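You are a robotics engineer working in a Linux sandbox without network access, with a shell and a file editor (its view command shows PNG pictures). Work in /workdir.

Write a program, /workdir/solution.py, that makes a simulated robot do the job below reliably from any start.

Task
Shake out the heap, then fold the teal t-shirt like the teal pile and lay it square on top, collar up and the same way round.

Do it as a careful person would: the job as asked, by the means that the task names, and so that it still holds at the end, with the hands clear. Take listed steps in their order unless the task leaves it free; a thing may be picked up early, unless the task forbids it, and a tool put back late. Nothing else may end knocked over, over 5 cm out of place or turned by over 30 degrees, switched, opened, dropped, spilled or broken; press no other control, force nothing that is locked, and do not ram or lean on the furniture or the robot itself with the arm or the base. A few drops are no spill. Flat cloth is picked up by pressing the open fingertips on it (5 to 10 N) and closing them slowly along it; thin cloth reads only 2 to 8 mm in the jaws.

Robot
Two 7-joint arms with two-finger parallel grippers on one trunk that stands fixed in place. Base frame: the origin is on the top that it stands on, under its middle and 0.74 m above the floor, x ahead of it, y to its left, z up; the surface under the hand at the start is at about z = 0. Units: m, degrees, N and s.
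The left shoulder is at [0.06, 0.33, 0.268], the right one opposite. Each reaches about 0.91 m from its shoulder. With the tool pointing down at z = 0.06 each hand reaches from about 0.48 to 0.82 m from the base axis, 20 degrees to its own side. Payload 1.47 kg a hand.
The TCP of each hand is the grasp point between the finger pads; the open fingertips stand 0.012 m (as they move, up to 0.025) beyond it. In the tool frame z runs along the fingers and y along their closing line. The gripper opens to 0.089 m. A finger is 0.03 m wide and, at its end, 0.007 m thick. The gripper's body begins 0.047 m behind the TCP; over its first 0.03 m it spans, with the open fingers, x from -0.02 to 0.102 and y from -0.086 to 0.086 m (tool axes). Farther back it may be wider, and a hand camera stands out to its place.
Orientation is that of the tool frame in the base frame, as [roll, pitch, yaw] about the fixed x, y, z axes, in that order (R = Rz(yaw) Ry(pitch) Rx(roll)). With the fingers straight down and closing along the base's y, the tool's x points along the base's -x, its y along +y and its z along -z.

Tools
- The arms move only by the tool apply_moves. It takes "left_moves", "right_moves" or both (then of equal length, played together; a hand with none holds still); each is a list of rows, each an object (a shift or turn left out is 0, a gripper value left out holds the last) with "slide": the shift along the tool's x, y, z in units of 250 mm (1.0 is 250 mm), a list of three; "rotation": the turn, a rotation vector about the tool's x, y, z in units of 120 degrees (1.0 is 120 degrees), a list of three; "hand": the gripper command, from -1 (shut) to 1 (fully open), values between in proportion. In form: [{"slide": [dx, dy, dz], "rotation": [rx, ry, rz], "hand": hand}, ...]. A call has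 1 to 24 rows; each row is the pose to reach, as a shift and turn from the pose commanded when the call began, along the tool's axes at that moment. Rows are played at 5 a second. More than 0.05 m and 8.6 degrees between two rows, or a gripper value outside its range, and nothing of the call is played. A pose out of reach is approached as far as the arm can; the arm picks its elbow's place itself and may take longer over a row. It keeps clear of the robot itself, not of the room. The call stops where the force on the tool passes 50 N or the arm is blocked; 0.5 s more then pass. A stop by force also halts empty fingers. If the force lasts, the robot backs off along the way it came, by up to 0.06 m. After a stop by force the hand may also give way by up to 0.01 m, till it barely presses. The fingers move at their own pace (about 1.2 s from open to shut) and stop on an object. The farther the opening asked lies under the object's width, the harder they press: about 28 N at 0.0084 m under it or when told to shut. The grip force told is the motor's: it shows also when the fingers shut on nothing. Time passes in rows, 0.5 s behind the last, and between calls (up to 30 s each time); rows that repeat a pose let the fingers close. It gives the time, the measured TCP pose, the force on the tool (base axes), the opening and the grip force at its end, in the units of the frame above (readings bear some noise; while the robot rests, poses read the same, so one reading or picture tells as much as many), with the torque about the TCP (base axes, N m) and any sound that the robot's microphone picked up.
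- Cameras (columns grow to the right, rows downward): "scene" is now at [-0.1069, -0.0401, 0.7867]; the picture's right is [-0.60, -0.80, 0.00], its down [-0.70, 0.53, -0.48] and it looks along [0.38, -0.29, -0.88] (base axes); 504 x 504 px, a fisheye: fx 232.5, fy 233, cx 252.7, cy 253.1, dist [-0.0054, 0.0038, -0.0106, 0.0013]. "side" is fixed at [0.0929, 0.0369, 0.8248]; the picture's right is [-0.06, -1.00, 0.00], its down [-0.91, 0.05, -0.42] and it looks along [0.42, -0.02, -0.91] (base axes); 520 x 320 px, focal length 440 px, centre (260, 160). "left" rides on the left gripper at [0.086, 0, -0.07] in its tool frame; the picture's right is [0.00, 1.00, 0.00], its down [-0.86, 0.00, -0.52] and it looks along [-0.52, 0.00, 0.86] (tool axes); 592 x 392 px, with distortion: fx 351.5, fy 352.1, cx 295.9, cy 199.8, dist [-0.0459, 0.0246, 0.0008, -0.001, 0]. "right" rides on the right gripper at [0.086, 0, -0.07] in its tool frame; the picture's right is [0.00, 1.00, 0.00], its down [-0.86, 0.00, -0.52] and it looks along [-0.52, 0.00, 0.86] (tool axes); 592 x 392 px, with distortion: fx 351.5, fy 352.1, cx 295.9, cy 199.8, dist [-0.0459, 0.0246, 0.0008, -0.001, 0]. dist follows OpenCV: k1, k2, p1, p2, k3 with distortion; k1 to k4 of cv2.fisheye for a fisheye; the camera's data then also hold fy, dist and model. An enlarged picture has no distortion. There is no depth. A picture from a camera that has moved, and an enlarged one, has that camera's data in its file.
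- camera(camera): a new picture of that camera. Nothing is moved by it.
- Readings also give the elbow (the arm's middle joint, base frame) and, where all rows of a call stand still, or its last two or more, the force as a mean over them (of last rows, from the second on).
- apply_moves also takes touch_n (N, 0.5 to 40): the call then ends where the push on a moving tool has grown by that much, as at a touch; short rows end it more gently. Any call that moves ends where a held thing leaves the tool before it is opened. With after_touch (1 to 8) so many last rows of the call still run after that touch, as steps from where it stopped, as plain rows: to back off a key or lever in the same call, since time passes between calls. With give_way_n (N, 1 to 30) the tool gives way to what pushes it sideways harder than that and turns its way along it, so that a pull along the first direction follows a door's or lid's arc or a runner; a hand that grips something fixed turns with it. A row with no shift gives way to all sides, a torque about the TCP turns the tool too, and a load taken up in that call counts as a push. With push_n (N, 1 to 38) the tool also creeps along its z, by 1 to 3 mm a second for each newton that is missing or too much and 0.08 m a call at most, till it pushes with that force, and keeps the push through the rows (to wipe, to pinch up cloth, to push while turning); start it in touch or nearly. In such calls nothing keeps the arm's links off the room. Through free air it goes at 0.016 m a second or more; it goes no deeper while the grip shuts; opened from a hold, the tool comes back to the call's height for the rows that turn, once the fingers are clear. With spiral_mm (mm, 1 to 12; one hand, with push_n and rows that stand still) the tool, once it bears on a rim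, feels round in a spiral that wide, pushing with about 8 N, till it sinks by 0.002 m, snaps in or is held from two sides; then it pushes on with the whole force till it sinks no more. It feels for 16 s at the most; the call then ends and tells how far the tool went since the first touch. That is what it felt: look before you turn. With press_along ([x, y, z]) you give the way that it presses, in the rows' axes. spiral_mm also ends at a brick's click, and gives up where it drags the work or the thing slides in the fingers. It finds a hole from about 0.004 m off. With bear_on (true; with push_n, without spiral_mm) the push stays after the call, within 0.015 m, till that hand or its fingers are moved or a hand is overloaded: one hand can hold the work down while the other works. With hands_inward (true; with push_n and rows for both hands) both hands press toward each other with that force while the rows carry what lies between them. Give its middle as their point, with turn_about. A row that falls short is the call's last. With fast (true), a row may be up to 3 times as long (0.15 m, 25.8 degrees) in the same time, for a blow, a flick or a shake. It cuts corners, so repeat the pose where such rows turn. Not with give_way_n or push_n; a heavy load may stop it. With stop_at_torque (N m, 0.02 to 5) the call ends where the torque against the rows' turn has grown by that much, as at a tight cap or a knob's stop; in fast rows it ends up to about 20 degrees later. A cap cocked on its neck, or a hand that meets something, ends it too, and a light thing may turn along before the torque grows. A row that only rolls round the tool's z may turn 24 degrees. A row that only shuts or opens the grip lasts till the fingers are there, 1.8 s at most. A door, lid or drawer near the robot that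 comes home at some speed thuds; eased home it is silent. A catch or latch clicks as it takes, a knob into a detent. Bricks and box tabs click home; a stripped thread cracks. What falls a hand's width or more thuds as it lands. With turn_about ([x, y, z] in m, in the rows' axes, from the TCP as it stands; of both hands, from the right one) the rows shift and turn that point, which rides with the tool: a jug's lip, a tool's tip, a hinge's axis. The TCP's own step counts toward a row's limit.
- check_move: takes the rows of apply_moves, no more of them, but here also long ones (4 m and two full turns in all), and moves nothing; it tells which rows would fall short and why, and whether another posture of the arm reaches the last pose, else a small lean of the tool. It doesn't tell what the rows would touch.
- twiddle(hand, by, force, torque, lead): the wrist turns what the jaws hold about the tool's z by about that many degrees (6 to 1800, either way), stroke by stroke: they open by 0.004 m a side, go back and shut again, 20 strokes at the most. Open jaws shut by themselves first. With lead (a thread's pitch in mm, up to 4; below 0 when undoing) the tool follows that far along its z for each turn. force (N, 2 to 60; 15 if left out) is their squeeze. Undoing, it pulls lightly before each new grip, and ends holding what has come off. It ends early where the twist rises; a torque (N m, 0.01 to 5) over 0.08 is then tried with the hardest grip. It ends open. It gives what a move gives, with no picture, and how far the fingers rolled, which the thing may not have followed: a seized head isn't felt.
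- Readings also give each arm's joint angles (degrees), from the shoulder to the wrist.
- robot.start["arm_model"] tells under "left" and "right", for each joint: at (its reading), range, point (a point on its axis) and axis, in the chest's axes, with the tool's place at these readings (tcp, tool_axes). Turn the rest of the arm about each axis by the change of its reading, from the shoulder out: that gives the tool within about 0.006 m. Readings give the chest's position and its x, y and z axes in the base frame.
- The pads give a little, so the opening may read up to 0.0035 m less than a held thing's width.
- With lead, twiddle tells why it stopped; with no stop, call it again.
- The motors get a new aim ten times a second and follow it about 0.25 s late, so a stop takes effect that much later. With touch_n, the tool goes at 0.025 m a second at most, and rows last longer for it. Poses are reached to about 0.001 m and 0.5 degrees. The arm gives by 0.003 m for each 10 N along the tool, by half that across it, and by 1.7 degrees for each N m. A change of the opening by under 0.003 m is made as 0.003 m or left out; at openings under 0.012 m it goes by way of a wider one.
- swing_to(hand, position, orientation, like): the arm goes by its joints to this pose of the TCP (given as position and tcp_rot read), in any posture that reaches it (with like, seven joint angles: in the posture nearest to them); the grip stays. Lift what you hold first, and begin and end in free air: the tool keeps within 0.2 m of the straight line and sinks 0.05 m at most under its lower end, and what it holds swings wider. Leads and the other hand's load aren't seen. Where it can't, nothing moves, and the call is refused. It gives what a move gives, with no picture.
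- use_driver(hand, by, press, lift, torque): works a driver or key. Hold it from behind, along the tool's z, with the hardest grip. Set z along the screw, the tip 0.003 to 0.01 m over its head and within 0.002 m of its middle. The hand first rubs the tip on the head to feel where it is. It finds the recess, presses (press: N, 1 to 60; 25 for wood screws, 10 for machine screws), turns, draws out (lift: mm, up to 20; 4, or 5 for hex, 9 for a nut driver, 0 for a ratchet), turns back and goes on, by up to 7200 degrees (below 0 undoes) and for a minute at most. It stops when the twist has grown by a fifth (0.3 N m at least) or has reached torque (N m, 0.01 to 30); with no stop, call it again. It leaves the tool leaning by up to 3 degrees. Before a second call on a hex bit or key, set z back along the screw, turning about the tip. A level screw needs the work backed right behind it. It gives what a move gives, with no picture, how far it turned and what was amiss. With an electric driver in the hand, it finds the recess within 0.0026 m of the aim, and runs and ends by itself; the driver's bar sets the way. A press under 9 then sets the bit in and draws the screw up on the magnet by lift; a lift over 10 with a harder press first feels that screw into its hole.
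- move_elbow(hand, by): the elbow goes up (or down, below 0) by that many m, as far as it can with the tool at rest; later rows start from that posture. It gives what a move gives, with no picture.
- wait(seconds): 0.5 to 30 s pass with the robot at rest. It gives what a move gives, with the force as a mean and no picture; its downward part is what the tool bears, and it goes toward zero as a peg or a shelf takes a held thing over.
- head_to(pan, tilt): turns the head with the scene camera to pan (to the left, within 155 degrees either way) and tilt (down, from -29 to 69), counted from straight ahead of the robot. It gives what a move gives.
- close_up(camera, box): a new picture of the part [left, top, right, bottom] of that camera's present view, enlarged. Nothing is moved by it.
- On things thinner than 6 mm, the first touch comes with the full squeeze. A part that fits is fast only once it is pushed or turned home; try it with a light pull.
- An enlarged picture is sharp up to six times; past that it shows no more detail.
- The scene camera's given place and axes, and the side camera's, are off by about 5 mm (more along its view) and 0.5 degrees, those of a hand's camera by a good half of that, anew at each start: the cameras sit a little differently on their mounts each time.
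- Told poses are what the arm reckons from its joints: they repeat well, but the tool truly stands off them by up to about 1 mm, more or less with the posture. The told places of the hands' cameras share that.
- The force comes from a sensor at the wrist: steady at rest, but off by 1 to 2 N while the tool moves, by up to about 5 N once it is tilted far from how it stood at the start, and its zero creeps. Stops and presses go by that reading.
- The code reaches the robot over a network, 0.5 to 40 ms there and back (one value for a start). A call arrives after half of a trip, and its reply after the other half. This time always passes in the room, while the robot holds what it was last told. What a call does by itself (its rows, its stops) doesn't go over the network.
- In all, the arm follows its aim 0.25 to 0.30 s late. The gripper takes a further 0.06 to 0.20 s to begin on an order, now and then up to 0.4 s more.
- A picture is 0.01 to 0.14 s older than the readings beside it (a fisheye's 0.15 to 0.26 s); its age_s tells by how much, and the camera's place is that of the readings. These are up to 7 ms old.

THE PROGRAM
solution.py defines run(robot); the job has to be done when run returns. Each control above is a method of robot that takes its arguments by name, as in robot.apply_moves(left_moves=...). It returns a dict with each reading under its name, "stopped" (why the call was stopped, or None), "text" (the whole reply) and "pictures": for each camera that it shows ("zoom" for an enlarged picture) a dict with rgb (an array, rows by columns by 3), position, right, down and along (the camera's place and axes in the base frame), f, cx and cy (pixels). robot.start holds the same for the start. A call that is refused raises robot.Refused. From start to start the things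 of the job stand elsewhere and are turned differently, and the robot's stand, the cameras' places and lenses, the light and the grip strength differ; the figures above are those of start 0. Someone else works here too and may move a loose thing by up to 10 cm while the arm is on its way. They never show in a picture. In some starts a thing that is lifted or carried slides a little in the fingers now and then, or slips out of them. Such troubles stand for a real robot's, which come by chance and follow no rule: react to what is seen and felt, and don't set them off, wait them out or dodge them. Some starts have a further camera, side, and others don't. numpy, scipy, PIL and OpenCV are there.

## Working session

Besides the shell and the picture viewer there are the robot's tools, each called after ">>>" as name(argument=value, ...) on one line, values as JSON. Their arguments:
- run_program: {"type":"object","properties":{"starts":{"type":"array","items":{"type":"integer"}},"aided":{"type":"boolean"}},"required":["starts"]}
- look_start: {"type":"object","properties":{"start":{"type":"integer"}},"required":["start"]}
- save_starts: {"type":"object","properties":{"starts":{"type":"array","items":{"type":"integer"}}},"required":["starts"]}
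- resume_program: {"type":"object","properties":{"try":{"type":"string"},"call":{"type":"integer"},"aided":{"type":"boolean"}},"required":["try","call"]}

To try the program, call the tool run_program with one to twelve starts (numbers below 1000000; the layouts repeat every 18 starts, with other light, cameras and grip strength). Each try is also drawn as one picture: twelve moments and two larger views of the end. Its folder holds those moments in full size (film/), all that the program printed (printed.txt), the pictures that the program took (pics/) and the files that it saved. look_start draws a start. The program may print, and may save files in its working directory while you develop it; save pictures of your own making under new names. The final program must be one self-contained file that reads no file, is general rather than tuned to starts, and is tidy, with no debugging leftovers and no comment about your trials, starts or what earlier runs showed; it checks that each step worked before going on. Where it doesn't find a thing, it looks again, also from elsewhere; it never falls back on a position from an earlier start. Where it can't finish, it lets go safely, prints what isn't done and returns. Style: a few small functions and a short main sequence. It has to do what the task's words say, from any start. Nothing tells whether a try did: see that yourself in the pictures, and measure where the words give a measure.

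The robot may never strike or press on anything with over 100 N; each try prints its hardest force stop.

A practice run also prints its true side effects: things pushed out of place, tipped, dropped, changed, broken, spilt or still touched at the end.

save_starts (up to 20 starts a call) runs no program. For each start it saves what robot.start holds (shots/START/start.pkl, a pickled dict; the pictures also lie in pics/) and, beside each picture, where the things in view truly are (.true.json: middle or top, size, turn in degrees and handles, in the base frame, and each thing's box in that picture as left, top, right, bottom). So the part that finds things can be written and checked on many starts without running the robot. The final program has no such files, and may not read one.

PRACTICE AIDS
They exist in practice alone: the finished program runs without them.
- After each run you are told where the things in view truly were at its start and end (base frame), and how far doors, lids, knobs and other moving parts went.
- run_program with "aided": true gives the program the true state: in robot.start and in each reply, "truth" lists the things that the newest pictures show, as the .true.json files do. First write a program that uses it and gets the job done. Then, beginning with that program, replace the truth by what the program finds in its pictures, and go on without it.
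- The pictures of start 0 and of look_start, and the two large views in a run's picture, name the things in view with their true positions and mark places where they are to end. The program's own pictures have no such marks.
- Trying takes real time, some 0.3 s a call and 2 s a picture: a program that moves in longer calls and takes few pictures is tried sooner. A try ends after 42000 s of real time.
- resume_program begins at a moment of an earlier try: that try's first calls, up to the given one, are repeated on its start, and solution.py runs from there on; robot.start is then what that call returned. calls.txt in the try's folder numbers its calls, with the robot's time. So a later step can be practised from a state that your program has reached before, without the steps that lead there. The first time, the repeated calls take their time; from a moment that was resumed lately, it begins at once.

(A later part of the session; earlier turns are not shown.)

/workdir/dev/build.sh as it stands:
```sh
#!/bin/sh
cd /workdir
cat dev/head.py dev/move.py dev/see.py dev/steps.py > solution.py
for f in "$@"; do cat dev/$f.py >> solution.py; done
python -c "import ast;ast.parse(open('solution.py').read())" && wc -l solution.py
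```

```bash
cd /workdir; cat dev/steps.py; cat dev/var.py; cat dev/wrap.py
```

```text
class Eyes:
    """Takes pictures, with the cameras' places corrected."""

    def __init__(self, arms):
        self.arms, self.robot = arms, arms.robot
        self.head_error = np.zeros(3)
        self.error = {}
        for h in HANDS:
            pictures = [self.robot.start['pictures'][h], self.robot.camera(camera=h)['pictures'][h]]
            self.error[h] = camera_error(arms.reply, h, pictures)

    def head(self):
        lens = self.robot.start['pictures']['scene']
        box = [round(lens[centre] + side * 0.465 * lens['f']) for side in (-1, 1) for centre in ('cx', 'cy')]
        picture = self.robot.close_up(camera='scene', box=box)['pictures']['zoom']
        return dict(picture, position=picture['position'] + self.head_error)

    def hand(self, hand):
        picture = self.robot.camera(camera=hand)['pictures'][hand]
        return dict(picture, position=picture['position'] + self.error[hand] @ camera_axes(picture))

    def from_above(self, xy, height, lean):
        """A picture by the left hand's camera from that place; the more the fingers lean, the steeper it looks down."""
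        p = at(xy, height) - Rot.from_euler('y', -lean, degrees=True).apply([0.086, 0, 0.07])
        self.arms.move(FAST, left=[to(p, 180, (lean, 0), 0.089), to(), to()])
        return self.hand('left')


def nearest(picture, z, xy):
    garments = [g for g in View(picture, z).garments() if np.linalg.norm(g.middle - xy) < 0.2]
    if not garments:
        raise Trouble('the teal cloth is not where it was seen')
    return min(garments, key=lambda g: np.linalg.norm(g.middle - xy))


class Pile:
    """The folded shirts, measured from above and then followed in the head's pictures."""

    def __init__(self, eyes, xy):
        self.eyes = eyes
        head = eyes.head()
        pictures = [eyes.from_above(xy + (0.11, aside), 0.44, 8) for aside in (0.14, 0)]
        motifs = [nearest(p, 0, xy).motif for p in pictures]
        if any(m is None for m in motifs):
            raise Trouble('the print on the pile does not show')
        rays = [(m - p['position'][:2]) / p['position'][2] for m, p in zip(motifs, pictures)]
        self.height = (motifs[0] - motifs[1]) @ (rays[0] - rays[1]) / np.sum((rays[0] - rays[1]) ** 2)
        top = nearest(pictures[1], self.height, xy)
        middle, sides, angle = top.box()
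        quarter = max(range(4), key=lambda k: way(angle + 90 * k) @ (middle - top.motif))
        self.middle, self.motif, self.motif_area = np.array(middle), top.motif, top.motif_area
        self.heading = heading(way(angle + 90 * quarter))
        self.length, self.width = sides[quarter % 2], sides[1 - quarter % 2]
        error = top.motif - nearest(head, self.height, xy).motif
        if np.linalg.norm(error) > 0.035:
            raise Trouble('the pile has been moved')
        eyes.head_error[:2] += error
        self.seen = nearest(dict(head, position=head['position'] + at(error, 0)), self.height, xy)

    def follow(self, head):
        """Take over where the head's picture has the pile, if it has been moved; tells whether it has."""
        shown = [g for g in View(head, self.height).garments() if abs(g.motif_area / self.seen.motif_area - 1) < 0.15]
        now = min(shown, key=lambda g: np.linalg.norm(g.motif - self.motif), default=None)
        if now is None or not 0.008 < np.linalg.norm(now.motif - self.motif) < 0.15:
            return False
        whole = abs(now.area / self.seen.area - 1) < 0.1
        turn = (now.box()[2] - self.seen.box()[2] + 45) % 90 - 45 if whole else 0
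        arm = self.middle - self.motif
        self.middle = now.motif + np.linalg.norm(arm) * way(heading(arm) + turn)
        self.motif, self.heading, self.seen = now.motif, self.heading + turn, now if whole else self.seen
        return True

    def covers(self, picture):
        """The cells of the table that it takes up or hides in that picture."""
        foot = np.array([self.middle + a * self.length / 2 * way(self.heading) + b * self.width / 2 * way(self.heading + 90)
                         for a in (1, -1) for b in (1, -1)])
        camera = picture['position']
        top = camera[:2] + (foot - camera[:2]) * camera[2] / (camera[2] - self.height)
        cells = np.round((np.r_[foot, top] - GRID[0, 0]) / CELL).astype(np.int32)[:, ::-1]
        return grown(cv2.fillConvexPoly(np.zeros(GRID.shape[:2], np.uint8), cv2.convexHull(cells.copy()), 1) > 0, 0.014)


def free_table(view, heap):
    """How far the bare table round the heap goes: to the left and right (y) and ahead (x)."""
    shade = np.log(cv2.GaussianBlur(view.rgb, (0, 0), 1) + 8)
    edges = (np.hypot(cv2.Sobel(shade, -1, 1, 0), cv2.Sobel(shade, -1, 0, 1)).max(2) > 0.45) & ~grown(heap.mask, 0.03)
    x, y = GRID[:, 0, 0], GRID[0, :, 1]
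    beside = y[edges[(x > 0.3) & (x < 0.6)].sum(0) > 5]
    left, right = min(beside[beside > heap.middle[1]], default=y[-1]), max(beside[beside < heap.middle[1]], default=y[0])
    ahead = x[(edges[:, (y > right) & (y < left)].mean(1) > 0.5) & (x > 0.55)]
    return left, right, min(ahead, default=x[-1])


# ---------------------------------------------------------------- the job

class Job:
    """Finds the pile and a place to work, and keeps an eye on the shirt."""

    def __init__(self, arms):
        self.arms = arms
        arms.move(FAST, left=[to(PARK['left'], 180), to()], right=[to(PARK['right']), to()])
        self.eyes = Eyes(arms)
        for pan in (-3, -25, 20, -3):
            arms.reply = arms.robot.head_to(pan=pan, tilt=58)
            garments = View(self.eyes.head()).garments()[:2]
            if len(garments) == 2:
                break
        else:
            raise Trouble('the heap and the pile are not both to be seen')
        pile, heap = sorted(garments, key=lambda g: np.prod(g.box()[1]) / g.area)
        self.pile = Pile(self.eyes, pile.middle)
        left, right, ahead = np.array(free_table(heap.view, heap)) + self.eyes.head_error[[1, 1, 0]]
        self.neck = np.array([np.clip(ahead - 0.1, 0.58, 0.645), np.clip(right + 0.378, -0.1, 0.05)])
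        self.left = np.clip(left, self.neck[1] + 0.12, self.neck[1] + 0.16)

    def look(self):
        """The shirt as it lies on the table, and its body if it lies open."""
        self.arms.park()
        head = self.eyes.head()
        self.pile.follow(head)
        garments = View(head).garments(self.pile.covers(head))
        if not garments:
            raise Trouble('the shirt is not to be seen')
        return garments[0], find_body(garments[0], self.pile)


def reach(spots):
    """How far the arms must reach for these spots, and how far across each other."""
    return max(np.linalg.norm(spots[h] - SHOULDER[h][:2]) for h in HANDS) + max(0, spots['right'][1] - spots['left'][1])


def approach(job, shirt, spots, yaws, opening, radius=0.13, slack=0):
    """Bring the hands over two spots of the shirt; tells just where these are, seen from close by, and gives the views."""
    arms, shifts, views = job.arms, {}, {}
    for h in HANDS:
        arms.swing(h, READY[h], yaws[h])
    arms.move(FAST, **{h: [to(at(spots[h], 0.17), yaws[h], (0, 0), opening), to()] for h in HANDS})
    for h in HANDS:
        picture = job.eyes.hand(h)
        views[h] = View(picture, share=0.57)
        views[h].seen &= ~job.pile.covers(picture)
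        shifts[h], agreement = offset(views[h], shirt.view, spots[h], radius)
        if agreement < 0.55 or np.linalg.norm(shifts[h]) > 0.03:
            raise Trouble('the shirt has been moved')
    return {h: spots[h] + shifts[h] * (np.linalg.norm(shifts[h]) > slack) for h in HANDS}, views


def pinch(arms, spots, opening, thickness=0.001):
    """Press the open fingertips on the cloth and close them; again and wider where they take too little."""
    arms.move(FAST, **{h: [to(at(spots[h], TIP + 0.045))] * 2 for h in spots})
    empty = list(spots)
    for width in (opening, opening + 0.01, opening + 0.02):
        arms.move(**{h: [to(grip=width), to(at(spots[h], TIP + 0.015))] for h in empty})
        arms.play({h: [(arms.pose[h], w) for w in [width] * 4 + [0]] for h in empty}, push_n=7.5)
        for h in empty:
            arms.pose[h][2] = arms.position(h)[2]
        empty = [h for h in empty if not thickness < arms.opening(h) < 0.02]
        if not empty:
            return
        arms.move(**{h: [to(grip=width), to(at(spots[h], TIP + 0.02))] for h in empty})
    raise Trouble('the cloth did not come between the fingers')


def shake_out(job, shirt, body):
    """Shake the shirt by its outermost ends and lay it face up, with the hem where the hands can take it."""
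    arms, y = job.arms, job.neck[1] - 0.115
    if body is None:
        arms.swing('left', READY['left'], 180)
        shirt = nearest(job.eyes.from_above(shirt.middle - (0.02, 0), 0.48, 22), FLAT, shirt.middle)
    ends = shirt.ends(body and body.across)
    spots = min((dict(zip(HANDS, pair)) for pair in (ends, ends[::-1])), key=reach)
    wrists = {'left': 66, 'right': 140}
    spots, _ = approach(job, shirt, spots, {h: yaw_at(h, spots[h], wrists[h]) for h in HANDS}, 0.035, 0.05, 0.012)
    pinch(arms, spots, 0.035)
    widest = 0.84 * job.pile.length
    arms.move(**{h: to(at(spots[h], 0.12)) for h in HANDS})
    arms.carry(min(arms.half() + 0.02, widest - 0.03), [((0.46, y), 0.40, 90)], wrists)
    arms.carry(widest, [((0.46, y), 0.40, 90)], wrists, touch=4)
    half = arms.half()
    arms.shake()
    shown = motif_of(View(job.eyes.head(), 0.31).yellow & around((0.5, y), 0.15))[1]
    if shown > 0.8 * job.pile.motif_area:
        arms.carry(half - 0.004, [((0.33, y), 0.31, 90), ((0.60, y), 0.07, 90)], wrists)
    else:
        hem = job.left - 0.05
        arms.carry(half - 0.012, [((0.43, hem - 0.08), 0.42, 140), ((0.41, hem), 0.41, 180)], wrists, ease=0.8)
        arms.carry(half - 0.014, [((0.41, hem), 0.35, 180), ((0.41, hem - 0.27), 0.08, 175)], wrists)
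    arms.release(0.035)


def hem_corners(body):
    hem = unit(body.corner(1) - body.corner(-1))
    return {h: body.corner(SIDE[h]) + 0.015 * body.along - SIDE[h] * 0.018 * hem for h in HANDS}


def lay_flat(job, shirt, body):
    """Shake the shirt by its hem corners and draw it out on the table, neck first."""
    arms, length, spots = job.arms, 2.12 * job.pile.length, hem_corners(body)
    start = (heading(spots['left'] - spots['right']) + 90) % 360 - 90
    turn = LIE + 90 - start

    def below_neck(distance, aside=0):
        return job.neck - distance * way(LIE) + aside * way(LIE + 90)

    yaws = {h: arms.best_yaw(h, start - 90, [(spots[h], 0)] + [(below_neck(d, SIDE[h] * 0.14), turn) for d in (0, length)]) for h in HANDS}
    spots, _ = approach(job, shirt, spots, yaws, 0.03)
    pinch(arms, spots, 0.03)
    half = arms.half() + P['taut']
    arms.carry(half, [((spots['left'] + spots['right']) / 2 + 0.1 * body.along, 0.25, start + 0.3 * turn),
                      (below_neck(0.22), 0.45, start + 0.7 * turn), (below_neck(0.22), 0.53, LIE + 90)])
    arms.shake()
    arms.carry(half, [(below_neck(-0.02), length + 0.025, LIE + 90, 25 * way(LIE))], speed=0.16, ease=1.1)
    arms.carry(half, [(below_neck(-0.01), length - 0.005, LIE + 90), (below_neck(length - 0.065), 0.075, LIE + 90, (0, 0)),
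                      (below_neck(length - 0.02), TIP + 0.012, LIE + 90)])
    arms.release()


def tuck(job, shirt, body, side):
    """Lift one side by its fold line till it hangs, and lay it down again outward, so that it ends up underneath."""
    arms, out, width = job.arms, side * body.across, job.pile.width
    if sticks_out(job, shirt, body, -side):
        line, pulls = width / 2 + P['line1'], {'left': 0.065, 'right': 0.065}
        hem = (body.corner(1) + body.corner(-1)) / 2 + (width / 2 + P['hem1']) * out
    else:
        line, pulls = width / 2 + P['line2'], {'left': P['pull'], 'right': P['hempull']}
        hem = body.corner(-side) + (width + P['hem2']) * out
    near, far = (body.peak(shirt.outline, shirt.motif + s * 0.05 * out) for s in (1, -1))
    shoulder = (near + far) / 2 - 0.039 * body.along + line * out
    spots = {'left': shoulder, 'right': body.point(np.polyval(body.hem, hem @ body.across) + 0.022, hem @ body.across)}
    yaws = {h: arms.best_yaw(h, heading(out), [(spots[h] + v * out, 0) for v in (-0.12, 0, pulls[h])]) for h in HANDS}
    spots, views = approach(job, shirt, spots, yaws, 0.035)
    spots['left'] = shoulder - near + body.peak(GRID[views['left'].teal & views['left'].seen], near + spots['left'] - shoulder)
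    pinch(arms, spots, 0.035)
    lifts = {'left': 0.142, 'right': 0.11}
    up = {h: [(-0.35 * z, 0.55 * z), (-0.85 * z, z)] for h, z in lifts.items()}
    down = {h: [(-0.7 * z, 0.75 * z), (-0.03, 0.025), (pulls[h], 0.012)] for h, z in lifts.items()}
    for path in (up, down):
        arms.move(0.15, **{h: [to(at(spots[h] + SIDE[h] * P['tension'] * body.along + v * out, TIP + z)) for v, z in path[h]] for h in HANDS})
        arms.check_hold()
    arms.release()


def stack(job, shirt, body):
    """Lift the strip by its middle and lay it on the pile, folded in two, from the collar's edge to the fold's."""
    arms, pile = job.arms, job.pile
    edge, half, splay = pile.length / 2, P['half'], P['splay']
    fold = shirt.motif @ body.along - (edge - np.linalg.norm(pile.middle - pile.motif)) - P['below']
    middle = body.middle_at(fold)
    across = heading(body.middle_at(body.u.max() - 0.05) - middle) + 90
    aside = way(across)
    spots = {h: middle + SIDE[h] * 0.068 * aside for h in HANDS}
    yaws = {h: arms.best_yaw(h, across - 90, [(spots[h], 0), (pile.middle, pile.heading + 90 - across)], SIDE[h] * aside) for h in HANDS}
    middle = sum(approach(job, shirt, spots, yaws, P['open'])[0].values()) / 2
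    spots = {h: middle + SIDE[h] * half * aside for h in HANDS}
    arms.move(FAST, right=to(at(spots['right'], 0.1)), left=to(at(spots['left'] + 0.035 * aside, 0.15)))
    pinch(arms, {'right': spots['right']}, P['open'], P['thick'])
    arms.move(right=to(at(spots['right'] - 0.009 * aside, TIP + 0.01), tilt=2 * splay * aside))
    pinch(arms, {'left': spots['left']}, P['open'], P['thick'])
    half += P['stretch']
    arms.carry(half, [(middle, TIP + 0.05, across, (0, 0)), (middle, TIP + pile.height + pile.length + 0.055, across, (0, 0))],
               splay=splay, speed=0.15, ease=0.8)

    def over_pile(along, z):
        """Where the fingertips are to be; both hands lean as the left one has to, so that they keep clear of each other."""
        p, aside = at(pile.middle + along * way(pile.heading), TIP + pile.height + z), way(pile.heading + 90)
        lean = needed_lean('left', p + at(half * aside, 0), -splay * aside)
        return p[:2] - TIP * np.radians(lean), p[2], pile.heading + 90, lean

    for _ in range(3):
        arms.carry(half, [over_pile(edge + 0.04, pile.length + 0.03)], splay=splay, speed=0.2, ease=0.8)
        if not pile.follow(job.eyes.head()):
            break
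    arms.carry(half, [over_pile(edge + 0.035, pile.length - 0.01), over_pile(0.065 - edge, 0.05), over_pile(0.022 - edge, 0.024)], splay=splay, speed=0.15)
    arms.release(0.04)
    arms.together(half + 0.005, [over_pile(0.046 - edge, 0.065)], splay=splay)
    arms.together(half + 0.005, [over_pile(0.046 - edge, 0.065)], splay=splay, grip=0)
    arms.together(half + 0.005, [over_pile(0.046 - edge, 0.029), over_pile(0.014 - edge, 0.022), over_pile(0.014 - edge, 0.06)], splay=splay, speed=0.1)
    peek(job, half + 0.03, over_pile)


def peek(job, half, over_pile):
    job.arms.together(half, [over_pile(-0.04, 0.16)], speed=FAST, splay=P['splay'])


def stack_faults(job):
    """What a look from above finds amiss with the shirt on the pile."""
    pile = job.pile
    job.arms.move(FAST, right=to(PARK['right'], tilt=(0, 0)))
    job.arms.swing('left', READY['left'], 180)
    top = nearest(job.eyes.from_above(pile.middle + (0.11, 0), 0.46, 8), pile.height + 0.015, pile.middle)
    job.arms.park()
    beyond = abs((top.outline - pile.middle) @ np.array([way(pile.heading), way(pile.heading + 90)]).T).max(0)
    beyond = (beyond - (pile.length / 2, pile.width / 2)).max()
    faults = []
    if beyond > 0.02:
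        faults.append('it sticks out by %.1f cm' % (100 * beyond))
    if top.motif is None or np.linalg.norm(top.motif - pile.motif) > 0.025:
        faults.append('its print is not over that of the pile')
    return faults


def sticks_out(job, shirt, body, side):
    """Whether that side of the shirt is still to be tucked under."""
    beyond = {s: (s * (body.v - shirt.motif @ body.across)).max() - job.pile.width / 2 for s in (1, -1)}
    return beyond[side] > 0.04 or (beyond[side] > beyond[-side] and sum(beyond.values()) > 0.04)


def next_step(job, stuck):
    """Do what the shirt needs next; tells whether it then lies on the pile."""
    shirt, body = job.look()
    spread = body is not None and body.length > 1.8 * job.pile.length
    if stuck or body is None or (spread and shirt.motif_area < 0.5 * job.pile.motif_area):
        shake_out(job, shirt, body)
    elif body.width > 1.55 * job.pile.width and not (spread and abs(heading(body.along) - LIE) < 20):
        (lay_flat if reach(hem_corners(body)) < 0.76 else shake_out)(job, shirt, body)
    elif sticks_out(job, shirt, body, 1):
        tuck(job, shirt, body, 1)
    elif sticks_out(job, shirt, body, -1):
        tuck(job, shirt, body, -1)
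    else:
        stack(job, shirt, body)
        return True
    return False


def let_go(arms):
    """Lay out on the table whatever still hangs from the hands, open them and draw them back."""
    holding = [h for h in HANDS if arms.holds(h) and arms.pose[h][2] > 0.2]
    try:
        for h in set(HANDS) - set(holding):
            arms.move(0.25, **{h: [to(grip=0.04), to(arms.pose[h][:3] + 0.12 * (SHOULDER[h] - arms.pose[h][:3]) + [0, 0, 0.03])]})
            arms.park([h])
        if holding:
            middle = np.mean([arms.pose[h][:3] for h in holding], 0)
            arms.move(0.25, **{h: [to(arms.pose[h][:3] - middle + p, tilt=(0, 0)) for p in ((0.3, -0.15, middle[2]), (0.6, -0.15, 0.08))] for h in holding})
    except (Trouble, arms.robot.Refused) as trouble:
        print('While letting go:', trouble)
    arms.reply = arms.robot.apply_moves(left_moves=[{'hand': 0}], right_moves=[{'hand': 0}])


def run(robot):
    arms, job, failures = Arms(robot), None, 0
    for _ in range(12):
        try:
            job = job or Job(arms)
            if next_step(job, failures >= 2):
                print('On the pile', stack_faults(job))
                return
            failures = 0
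        except (Trouble, robot.Refused) as trouble:
            print('Trying again:', trouble)
            failures += 1
            let_go(arms)
    print('Not done')


P = {'taut': 0.0, 'line1': 0.0, 'line2': 0.004, 'hem1': -0.003, 'hem2': -0.004, 'pull': 0.012, 'hempull': 0.004, 'tension': 0.003,
     'stretch': 0.009, 'half': 0.048, 'splay': 11, 'open': 0.05, 'thick': 0.001, 'below': 0.014}

VAR = {}


# ================================================================ development logging
import pickle, time, traceback
T0 = time.time()
_print = print
def print(*a):
    with open('log.txt', 'a') as f:
        _print(*a, file=f)
def R3(x):
    return np.round(np.array(x, float), 3).tolist()
class Proxy:
    def __init__(self, robot):
        self.r, self.start, self.Refused, self.n, self.truth, self.tag = robot, robot.start, robot.Refused, 0, robot.start.get('truth'), 'start'
    def __getattr__(self, name):
        def call(**kw):
            self.n += 1
            r = getattr(self.r, name)(**kw)
            if name in ('camera', 'close_up'):
                p = next(iter(r['pictures'].values()))
                self.truth = r.get('truth')
                pickle.dump((p, self.truth, {k: v for k, v in STATE['arms'].reply.items() if k not in ('pictures', 'arm_model')}), open('s%03d_%s_%s.pkl' % (self.n, self.tag, kw['camera']), 'wb'))
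            elif 'left_position' in r:
                print(' #%d %s%s t=%.1f real=%.0f' % (self.n, name[:5], ''.join(' ' + k for k in kw if k in ('push_n', 'fast')), r['time'], time.time() - T0),
                      *['| %s w=%.4f F=%s %s' % (R3(r[h + '_position']), r[h + '_gripper_width'], np.round(r[h + '_force']).astype(int).tolist(), np.round(r[h + '_joint angles']).astype(int).tolist()) for h in HANDS], r['stopped'] or '')
                for line in r['text'].splitlines():
                    if 'reach' in line or 'sound' in line or 'heard' in line:
                        print('    !!', line[:300])
            return r
        return call
STATE = {}
LIMIT = 190
def logged(name, after=None):
    f = globals()[name]
    def g(*a, **k):
        if after is None:
            print('==', name, *[x for x in a if isinstance(x, (int, float))]); STATE['robot'].tag = name
        out = f(*a, **k)
        if after: after(out, *a)
        return out
    globals()[name] = g
for n in ('shake_out', 'lay_flat', 'tuck', 'stack', 'stack_faults', 'let_go'):
    logged(n)
logged('offset', lambda o, *a: print('   offset', R3(o[0]), 'agreement %.2f' % o[1], 'spot', R3(a[2])))
logged('camera_error', lambda o, *a: print('   camera error', R3(o * 1000)))
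logged('free_table', lambda o, *a: print('   free', R3(o)))
def thing(name):
    c = [t for t in (STATE['robot'].truth or []) if t['name'] == name]
    return max(c, key=lambda t: t['centre'][2]) if c else None
_look = Job.look
def look(job):
    STATE['robot'].tag = 'look'
    if 'job' not in STATE:
        STATE['job'] = job; p = job.pile
        print('PILE', R3(p.middle), R3([p.heading, p.length, p.width, p.height, p.motif_area * 100]), 'head error', R3(job.eyes.head_error), 'neck', R3(job.neck), 'left', R3(job.left), thing('folded teal t-shirt'))
    s, b = _look(job)
    if job.arms.reply['time'] > LIMIT:
        raise RuntimeError('time limit')
    text = 'LOOK area %.3f motif %s %.4f' % (s.area, s.motif is not None and R3(s.motif), s.motif_area)
    if b is not None:
        m = (s.middle if s.motif is None else s.motif) @ b.across
        text += ' fault %.4f w %.3f head %.1f len %.3f corners %s hem %s most %s' % (b.fault, b.width, heading(b.along), np.ptp(b.u), R3([b.corner(1), b.corner(-1)]), R3([b.corner(k) @ b.across - m for k in (1, -1)]), R3([b.v.max() - m, b.v.min() - m]))
    print(text)
    t = thing('teal t-shirt')
    if t: print('    truth', {k: t[k] for k in ('own_corners', 'neck', 'top_z', 'lies_open')})
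    return s, b
Job.look = look
_init = Arms.__init__
def init(self, robot):
    _init(self, robot); STATE['arms'] = self
Arms.__init__ = init
IDS = {0: [0.4493, 0.1116, 0.2817, 0.3525, -0.171, 0.3416], 1: [0.3374, 0.1991, 0.3409, 0.4472, -0.1194, 0.2699], 2: [0.3794, 0.0972, 0.3516, 0.3522, -0.1713, 0.3548], 3: [0.4471, 0.1196, 0.2644, 0.3343, -0.2045, 0.3672], 4: [0.377, 0.1064, 0.3706, 0.3363, -0.2008, 0.3724], 5: [0.3828, 0.0813, 0.3071, 0.348, -0.1794, 0.371], 6: [0.4452, 0.1273, 0.2731, 0.3628, -0.1473, 0.3148], 7: [0.3292, 0.2123, 0.3706, 0.4362, -0.1546, 0.2765], 8: [0.3859, 0.0686, 0.3318, 0.3697, -0.2784, 0.3023], 9: [0.377, 0.1056, 0.3497, 0.4062, -0.2219, 0.3019], 10: [0.4355, 0.1576, 0.2983, 0.4967, -0.336, 0.2717], 11: [0.4519, 0.0992, 0.2627, 0.3278, -0.2144, 0.362], 12: [0.4366, 0.1538, 0.282, 0.4063, -0.2208, 0.3146], 13: [0.3709, 0.1227, 0.3644, 0.3401, -0.1942, 0.3401], 14: [0.3826, 0.087, 0.3375, 0.3983, -0.2348, 0.3144], 15: [0.385, 0.0712, 0.3329, 0.3845, -0.2572, 0.3523], 16: [0.3864, 0.062, 0.3372, 0.3978, -0.2365, 0.2824], 17: [0.3703, 0.1279, 0.3047, 0.382, -0.2597, 0.2933]}
_peek = peek
def side_view(job, tag):
    arms, pile = job.arms, job.pile
    STATE['robot'].tag = tag
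    back = arms.pose['right'].copy()
    out = way(pile.heading + 90)
    arms.move(FAST, right=[to(at(pile.middle - 0.2 * out + 0.02 * way(pile.heading), 0.2), tilt=40 * out), to(at(pile.middle - 0.17 * out + 0.02 * way(pile.heading), 0.115)), to(), to()])
    job.eyes.hand('right')
    arms.move(FAST, right=[to(at(arms.pose['right'], 0.2)), to(back[:3], tilt=back[4:])])
def peek(job, half, over_pile):
    _peek(job, half, over_pile)
    side_view(job, 'peek')
def pile_box(p):
    pic = STATE['robot'].camera(camera='scene')['pictures']['scene']
    u, v = project(dict(pic, dist=None), at(p.middle, 0.04))
    d = np.hypot(u - pic['cx'], v - pic['cy']); k = np.arctan(d / pic['f']) * pic['f'] / d
    u, v = pic['cx'] + k * (u - pic['cx']), pic['cy'] + k * (v - pic['cy'])
    return [int(u - 50), int(v - 50), int(u + 50), int(v + 50)]
def resumed(job, arms):
    job.arms = arms
    for h in HANDS:
        arms.pose[h][3] = yaw_at(h, arms.pose[h], SIDE[h] * arms.reply[h + '_joint angles'][6]) + (arms.pose[h][3] - yaw_at(h, arms.pose[h], SIDE[h] * arms.reply[h + '_joint angles'][6]) + 180) % 360 - 180
    job.eyes = e = Eyes.__new__(Eyes); e.arms, e.robot = arms, arms.robot
    e.head_error, e.error = np.array(SAVED['head']), {h: np.array(v) / 1000 for h, v in zip(HANDS, SAVED['cams'])}
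    job.pile = p = Pile.__new__(Pile); p.eyes = e
    p.middle = np.array(SAVED['middle']); p.heading, p.length, p.width, p.height, p.motif_area = SAVED['pile']; p.motif_area /= 100
    p.seen = nearest(e.head(), p.height, p.middle); p.motif = p.middle - 0.064 * way(p.heading)
    job.neck, job.left = np.array(SAVED['neck']), SAVED['left']
_run = run
def run(robot):
    STATE['box'] = pile_box
    here = np.array(robot.start['left_position'] + robot.start['right_position'])
    sid = min(IDS, key=lambda i: np.abs(np.array(IDS[i]) - here).sum())
    P.update(VAR.get(sid, {})); print('VARIANT', sid, P)
    if robot.start['time'] > 1:
        P.update(RES); print('RESUMED', P)
        robot.start['pictures'] = {'scene': robot.camera(camera='scene')['pictures']['scene']}
        Job.__init__ = resumed
    STATE['robot'] = Proxy(robot)
    try:
        _run(STATE['robot'])
    except Exception:
        print(traceback.format_exc()); _print(traceback.format_exc()[-600:])
    r = STATE['robot']; r.tag = 'end'
    if 'job' in STATE:
        p = STATE['job'].pile
        r.close_up(camera='scene', box=pile_box(p))
        S, T = thing('teal t-shirt'), thing('folded teal t-shirt')
        if S:
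            loc = lambda q: R3([(q[:2] - p.middle) @ way(p.heading), (q[:2] - p.middle) @ way(p.heading + 90), q[2]])
            print('END neck', loc(S['neck']), 'corners', [loc(q) for q in S['corners']], 'own', [loc(q) for q in S['own_corners']], S['top_z'])
    _print(''.join(l for l in open('log.txt') if l.startswith(('Trying', 'Not', 'On the', 'END')))[-700:])
```

```bash
cd /workdir; python - <<'E'
import re
s=open('dev/steps.py').read()
s=s.replace("'line1': 0.0, 'line2': 0.004, 'hem1': -0.003, 'hem2': -0.004","'line1': -0.003, 'line2': -0.001, 'hem1': -0.008, 'hem2': -0.02").replace("'stretch': 0.009","'stretch': 0.007")
open('dev/steps.py','w').write(s)
E
cat > dev/var.py <<'E'

VAR = {4: dict(stretch=0.004), 14: dict(stretch=0.004), 17: dict(stretch=0.009)}
E
dev/build.sh var wrap; python dev/smoke.py | tail -5
```

```text
882 solution.py
END neck [0.201, -0.304, 0.005] corners [[0.183, -0.323, 0.002], [0.287, -0.127, 0.004], [0.233, -0.107, 0.004], [0.1, -0.289, 0.008]] own [[0.184, -0.14, 0.001], [0.208, -0.209, 0.001], [0.119, -0.286, 0.001], [0.268, -0.147, 0.001]] 0.111
On the pile []
END neck [0.201, -0.304, 0.005] corners [[0.183, -0.323, 0.002], [0.287, -0.127, 0.004], [0.233, -0.107, 0.004], [0.1, -0.289, 0.008]] own [[0.184, -0.14, 0.001], [0.208, -0.209, 0.001], [0.119, -0.286, 0.001], [0.268, -0.147, 0.001]] 0.111

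150.74999999999991 109
```

>>> run_program(starts=[39,40,50,53,26,29], aided=true)

```text
start 39: the program ran to its end; ended at 165 s after 106 calls; force stops 0; side effects: none; picture: runs/019_start39/film.png
truly, at the start (base frame, m): teal t-shirt middle [0.459, -0.073, 0.032], its own corners (two of the hem, then the upper outer ends) [[0.455, 0.006, 0.001], [0.464, -0.066, 0.001], [0.361, -0.123, 0.001], [0.536, -0.018, 0.001]], the middle of its top edge [0.437, -0.157, 0.005], 20% lying open; folded teal t-shirt middle [0.306, 0.182, 0.031], turned -103.0 degrees; folded teal t-shirt middle [0.304, 0.184, 0.01], turned -105.0 degrees; laundry tray middle [0.61, 0.212, 0.03], turned -91.0 degrees; storm peg middle [0.36, 0.37, 0.008], turned -82.0 degrees; storm peg middle [0.42, 0.37, 0.008], turned -100.0 degrees; folded orange shorts middle [0.329, -0.624, 0.024], turned -89.0 degrees
truly, at the end (base frame, m): teal t-shirt middle [0.295, 0.188, 0.056], its own corners (two of the hem, then the upper outer ends) [[0.386, 0.222, 0.047], [0.373, 0.119, 0.045], [0.341, 0.159, 0.062], [0.349, 0.195, 0.05]], the middle of its top edge [0.404, 0.164, 0.043], 28% lying open; folded orange shorts middle [0.329, -0.624, 0.024], turned -89.0 degrees; storm peg middle [0.36, 0.37, 0.008], turned -82.0 degrees; folded orange shorts middle [0.309, -0.627, 0.008], turned -91.0 degrees; peg tin middle [0.25, 0.37, 0.02], turned -90.0 degrees; storm peg middle [0.42, 0.37, 0.008], turned -100.0 degrees; folded teal t-shirt middle [0.306, 0.182, 0.031], turned -103.0 degrees; folded teal t-shirt middle [0.304, 0.184, 0.01], turned -105.0 degrees; orange shorts middle [0.613, -0.6, 0.038], its own corners (two of the hem, then the upper outer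 ends) [[0.568, -0.589, 0.005], [0.577, -0.719, 0.005], [0.681, -0.718, 0.01], [0.707, -0.57, 0.006]], the middle of its top edge [0.634, -0.675, 0.005], 18% lying open; laundry tray middle [0.62, -0.62, 0.03], turned -90.0 degrees
On the pile []
END neck [0.101, 0.0, 0.043] corners [[0.099, -0.086, 0.058], [0.082, 0.105, 0.053], [-0.112, 0.081, 0.054], [-0.109, -0.082, 0.059]] own [[0.071, 0.053, 0.047], [0.08, -0.05, 0.045], [0.04, -0.018, 0.062], [0.041, 0.019, 0.05]] 0.08

start 40: the program ran to its end; ended at 175 s after 108 calls; force stops 0; side effects: none; picture: runs/019_start40/film.png
truly, at the start (base frame, m): teal t-shirt middle [0.441, -0.067, 0.032], its own corners (two of the hem, then the upper outer ends) [[0.445, -0.146, 0.001], [0.436, -0.074, 0.001], [0.539, -0.018, 0.001], [0.364, -0.122, 0.001]], the middle of its top edge [0.463, 0.017, 0.005], 21% lying open; folded teal t-shirt middle [0.325, 0.172, 0.031], turned -97.0 degrees; folded teal t-shirt middle [0.323, 0.169, 0.01], turned -100.0 degrees; storm peg middle [0.36, 0.37, 0.008], turned -82.0 degrees; storm peg middle [0.42, 0.37, 0.008], turned -100.0 degrees; laundry tray middle [0.61, 0.237, 0.03], turned -92.0 degrees; peg tin middle [0.25, 0.37, 0.02], turned -90.0 degrees
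truly, at the end (base frame, m): teal t-shirt middle [0.318, 0.171, 0.06], its own corners (two of the hem, then the upper outer ends) [[0.388, 0.228, 0.05], [0.36, 0.111, 0.053], [0.39, 0.139, 0.051], [0.352, 0.179, 0.054]], the middle of its top edge [0.434, 0.161, 0.043], 28% lying open; folded orange shorts middle [0.329, -0.624, 0.024], turned -89.0 degrees; storm peg middle [0.36, 0.37, 0.008], turned -82.0 degrees; folded orange shorts middle [0.309, -0.627, 0.008], turned -91.0 degrees; peg tin middle [0.25, 0.37, 0.02], turned -90.0 degrees; storm peg middle [0.42, 0.37, 0.008], turned -100.0 degrees; folded teal t-shirt middle [0.325, 0.172, 0.031], turned -97.0 degrees; folded teal t-shirt middle [0.323, 0.169, 0.01], turned -100.0 degrees; orange shorts middle [0.613, -0.6, 0.038], its own corners (two of the hem, then the upper outer ends) [[0.568, -0.589, 0.005], [0.577, -0.719, 0.005], [0.681, -0.718, 0.01], [0.707, -0.57, 0.006]], the middle of its top edge [0.634, -0.675, 0.005], 18% lying open; laundry tray middle [0.62, -0.62, 0.03], turned -90.0 degrees; laundry tray middle [0.61, 0.237, 0.03], turned -92.0 degrees
On the pile []
END neck [0.107, 0.002, 0.043] corners [[0.096, -0.105, 0.044], [0.09, 0.095, 0.053], [-0.107, 0.07, 0.056], [-0.107, -0.076, 0.059]] own [[0.053, 0.063, 0.05], [0.039, -0.057, 0.053], [0.066, -0.025, 0.051], [0.023, 0.01, 0.054]] 0.089

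start 50: the program ran to its end; ended at 176 s after 107 calls; force stops 0; side effects: none; picture: runs/019_start50/film.png
truly, at the start (base frame, m): teal t-shirt middle [0.441, -0.067, 0.032], its own corners (two of the hem, then the upper outer ends) [[0.445, -0.146, 0.001], [0.436, -0.074, 0.001], [0.539, -0.018, 0.001], [0.364, -0.122, 0.001]], the middle of its top edge [0.463, 0.017, 0.005], 21% lying open; folded teal t-shirt middle [0.322, 0.145, 0.031], turned -83.0 degrees; folded teal t-shirt middle [0.322, 0.152, 0.01], turned -86.0 degrees; laundry tray middle [0.605, 0.221, 0.03], turned -89.0 degrees
truly, at the end (base frame, m): teal t-shirt middle [0.315, 0.146, 0.057], its own corners (two of the hem, then the upper outer ends) [[0.384, 0.2, 0.05], [0.41, 0.067, 0.051], [0.374, 0.127, 0.063], [0.368, 0.162, 0.047]], the middle of its top edge [0.428, 0.171, 0.043], 28% lying open; folded orange shorts middle [0.329, -0.624, 0.024], turned -89.0 degrees; storm peg middle [0.36, 0.37, 0.008], turned -82.0 degrees; folded orange shorts middle [0.31, -0.627, 0.008], turned -91.0 degrees; peg tin middle [0.25, 0.37, 0.02], turned -90.0 degrees; storm peg middle [0.42, 0.37, 0.008], turned -100.0 degrees; folded teal t-shirt middle [0.322, 0.145, 0.031], turned -83.0 degrees; orange shorts middle [0.614, -0.599, 0.038], its own corners (two of the hem, then the upper outer ends) [[0.568, -0.589, 0.005], [0.577, -0.719, 0.005], [0.682, -0.717, 0.01], [0.707, -0.569, 0.006]], the middle of its top edge [0.634, -0.675, 0.005], 18% lying open; folded teal t-shirt middle [0.322, 0.152, 0.01], turned -86.0 degrees; laundry tray middle [0.62, -0.62, 0.03], turned -90.0 degrees; laundry tray middle [0.605, 0.221, 0.03], turned -89.0 degrees
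On the pile []
END neck [0.11, 0.013, 0.043] corners [[-0.099, -0.082, 0.048], [0.108, -0.078, 0.052], [0.1, 0.099, 0.061], [-0.107, 0.083, 0.062]] own [[0.07, 0.047, 0.05], [0.079, -0.088, 0.051], [0.051, -0.024, 0.063], [0.05, 0.012, 0.047]] 0.082

start 53: the program ran to its end; ended at 167 s after 106 calls; force stops 0; side effects: none; picture: runs/019_start53/film.png
truly, at the start (base frame, m): teal t-shirt middle [0.459, -0.073, 0.032], its own corners (two of the hem, then the upper outer ends) [[0.455, 0.006, 0.001], [0.464, -0.066, 0.001], [0.361, -0.123, 0.001], [0.536, -0.018, 0.001]], the middle of its top edge [0.437, -0.157, 0.005], 20% lying open; folded teal t-shirt middle [0.3, 0.167, 0.031], turned -104.0 degrees; folded teal t-shirt middle [0.298, 0.169, 0.01], turned -106.0 degrees; laundry tray middle [0.599, 0.244, 0.03], turned -91.0 degrees; storm peg middle [0.36, 0.37, 0.008], turned -82.0 degrees; storm peg middle [0.42, 0.37, 0.008], turned -100.0 degrees; peg tin middle [0.25, 0.37, 0.02], turned -90.0 degrees
truly, at the end (base frame, m): teal t-shirt middle [0.289, 0.176, 0.057], its own corners (two of the hem, then the upper outer ends) [[0.402, 0.203, 0.055], [0.356, 0.128, 0.05], [0.343, 0.148, 0.061], [0.335, 0.156, 0.055]], the middle of its top edge [0.4, 0.178, 0.05], 27% lying open; folded orange shorts middle [0.329, -0.624, 0.024], turned -89.0 degrees; storm peg middle [0.36, 0.37, 0.008], turned -82.0 degrees; folded orange shorts middle [0.309, -0.627, 0.008], turned -91.0 degrees; peg tin middle [0.25, 0.37, 0.02], turned -90.0 degrees; storm peg middle [0.42, 0.37, 0.008], turned -100.0 degrees; folded teal t-shirt middle [0.3, 0.167, 0.031], turned -104.0 degrees; folded teal t-shirt middle [0.298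, 0.169, 0.01], turned -106.0 degrees; orange shorts middle [0.613, -0.6, 0.038], its own corners (two of the hem, then the upper outer ends) [[0.568, -0.589, 0.005], [0.577, -0.719, 0.005], [0.681, -0.718, 0.01], [0.707, -0.57, 0.006]], the middle of its top edge [0.634, -0.675, 0.005], 18% lying open; laundry tray middle [0.62, -0.62, 0.03], turned -90.0 degrees; laundry tray middle [0.599, 0.244, 0.03], turned -91.0 degrees
On the pile ['it sticks out by 2.1 cm']
END neck [0.092, 0.031, 0.05] corners [[0.1, -0.058, 0.056], [0.068, 0.112, 0.037], [-0.121, 0.075, 0.055], [-0.1, -0.091, 0.056]] own [[0.088, 0.056, 0.055], [0.061, -0.028, 0.05], [0.043, -0.011, 0.061], [0.034, -0.005, 0.055]] 0.081

start 26: the program ran to its end; ended at 184 s after 108 calls; force stops 0; side effects: none; picture: runs/019_start26/film.png
truly, at the start (base frame, m): teal t-shirt middle [0.441, -0.067, 0.032], its own corners (two of the hem, then the upper outer ends) [[0.445, -0.146, 0.001], [0.436, -0.074, 0.001], [0.539, -0.018, 0.001], [0.364, -0.122, 0.001]], the middle of its top edge [0.463, 0.017, 0.005], 21% lying open; folded teal t-shirt middle [0.302, 0.167, 0.031], turned -69.0 degrees; folded teal t-shirt middle [0.3, 0.171, 0.01], turned -71.0 degrees; storm peg middle [0.36, 0.37, 0.008], turned -82.0 degrees; storm peg middle [0.42, 0.37, 0.008], turned -100.0 degrees; laundry tray middle [0.603, 0.247, 0.03], turned -93.0 degrees; peg tin middle [0.25, 0.37, 0.02], turned -90.0 degrees
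truly, at the end (base frame, m): teal t-shirt middle [0.293, 0.165, 0.056], its own corners (two of the hem, then the upper outer ends) [[0.354, 0.249, 0.049], [0.391, 0.132, 0.054], [0.332, 0.169, 0.061], [0.348, 0.17, 0.054]], the middle of its top edge [0.397, 0.213, 0.043], 27% lying open; folded orange shorts middle [0.329, -0.624, 0.024], turned -89.0 degrees; storm peg middle [0.36, 0.37, 0.008], turned -82.0 degrees; folded orange shorts middle [0.31, -0.627, 0.008], turned -91.0 degrees; peg tin middle [0.25, 0.37, 0.02], turned -90.0 degrees; storm peg middle [0.42, 0.37, 0.008], turned -100.0 degrees; folded teal t-shirt middle [0.302, 0.167, 0.031], turned -69.0 degrees; folded teal t-shirt middle [0.3, 0.171, 0.01], turned -71.0 degrees; orange shorts middle [0.614, -0.599, 0.038], its own corners (two of the hem, then the upper outer ends) [[0.568, -0.589, 0.005], [0.577, -0.719, 0.005], [0.682, -0.717, 0.01], [0.707, -0.569, 0.006]], the middle of its top edge [0.634, -0.675, 0.005], 18% lying open; laundry tray middle [0.62, -0.62, 0.03], turned -90.0 degrees; laundry tray middle [0.603, 0.247, 0.03], turned -93.0 degrees
On the pile []
END neck [0.105, 0.008, 0.043] corners [[-0.101, -0.083, 0.054], [0.106, -0.068, 0.065], [0.096, 0.093, 0.066], [-0.113, 0.079, 0.057]] own [[0.079, 0.058, 0.049], [0.069, -0.065, 0.054], [0.028, -0.008, 0.061], [0.043, -0.013, 0.054]] 0.08

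start 29: the program ran to its end; ended at 172 s after 106 calls; force stops 0; side effects: none; picture: runs/019_start29/film.png
truly, at the start (base frame, m): teal t-shirt middle [0.459, -0.073, 0.032], its own corners (two of the hem, then the upper outer ends) [[0.455, 0.006, 0.001], [0.464, -0.066, 0.001], [0.361, -0.123, 0.001], [0.536, -0.018, 0.001]], the middle of its top edge [0.437, -0.157, 0.005], 20% lying open; folded teal t-shirt middle [0.324, 0.196, 0.031], turned -103.0 degrees; laundry tray middle [0.607, 0.254, 0.03], turned -89.0 degrees; folded teal t-shirt middle [0.323, 0.197, 0.01], turned -106.0 degrees; storm peg middle [0.42, 0.37, 0.008], turned -100.0 degrees; storm peg middle [0.36, 0.37, 0.008], turned -82.0 degrees; peg tin middle [0.25, 0.37, 0.02], turned -90.0 degrees
truly, at the end (base frame, m): teal t-shirt middle [0.31, 0.205, 0.057], its own corners (two of the hem, then the upper outer ends) [[0.41, 0.259, 0.046], [0.373, 0.16, 0.049], [0.357, 0.195, 0.056], [0.354, 0.224, 0.061]], the middle of its top edge [0.417, 0.181, 0.043], 28% lying open; folded orange shorts middle [0.329, -0.624, 0.024], turned -89.0 degrees; storm peg middle [0.36, 0.37, 0.008], turned -82.0 degrees; folded orange shorts middle [0.309, -0.627, 0.008], turned -91.0 degrees; peg tin middle [0.25, 0.37, 0.02], turned -90.0 degrees; storm peg middle [0.42, 0.37, 0.008], turned -100.0 degrees; folded teal t-shirt middle [0.324, 0.196, 0.031], turned -103.0 degrees; folded teal t-shirt middle [0.323, 0.197, 0.01], turned -106.0 degrees; orange shorts middle [0.613, -0.6, 0.038], its own corners (two of the hem, then the upper outer ends) [[0.568, -0.589, 0.005], [0.577, -0.719, 0.005], [0.681, -0.718, 0.01], [0.707, -0.57, 0.006]], the middle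 of its top edge [0.634, -0.675, 0.005], 18% lying open; laundry tray middle [0.62, -0.62, 0.03], turned -90.0 degrees; laundry tray middle [0.607, 0.254, 0.03], turned -89.0 degrees
On the pile []
END neck [0.094, 0.005, 0.043] corners [[0.093, -0.093, 0.048], [0.082, 0.107, 0.058], [-0.118, 0.074, 0.06], [-0.115, -0.081, 0.057]] own [[0.069, 0.079, 0.046], [0.056, -0.026, 0.049], [0.033, 0.004, 0.056], [0.023, 0.032, 0.061]] 0.083
```

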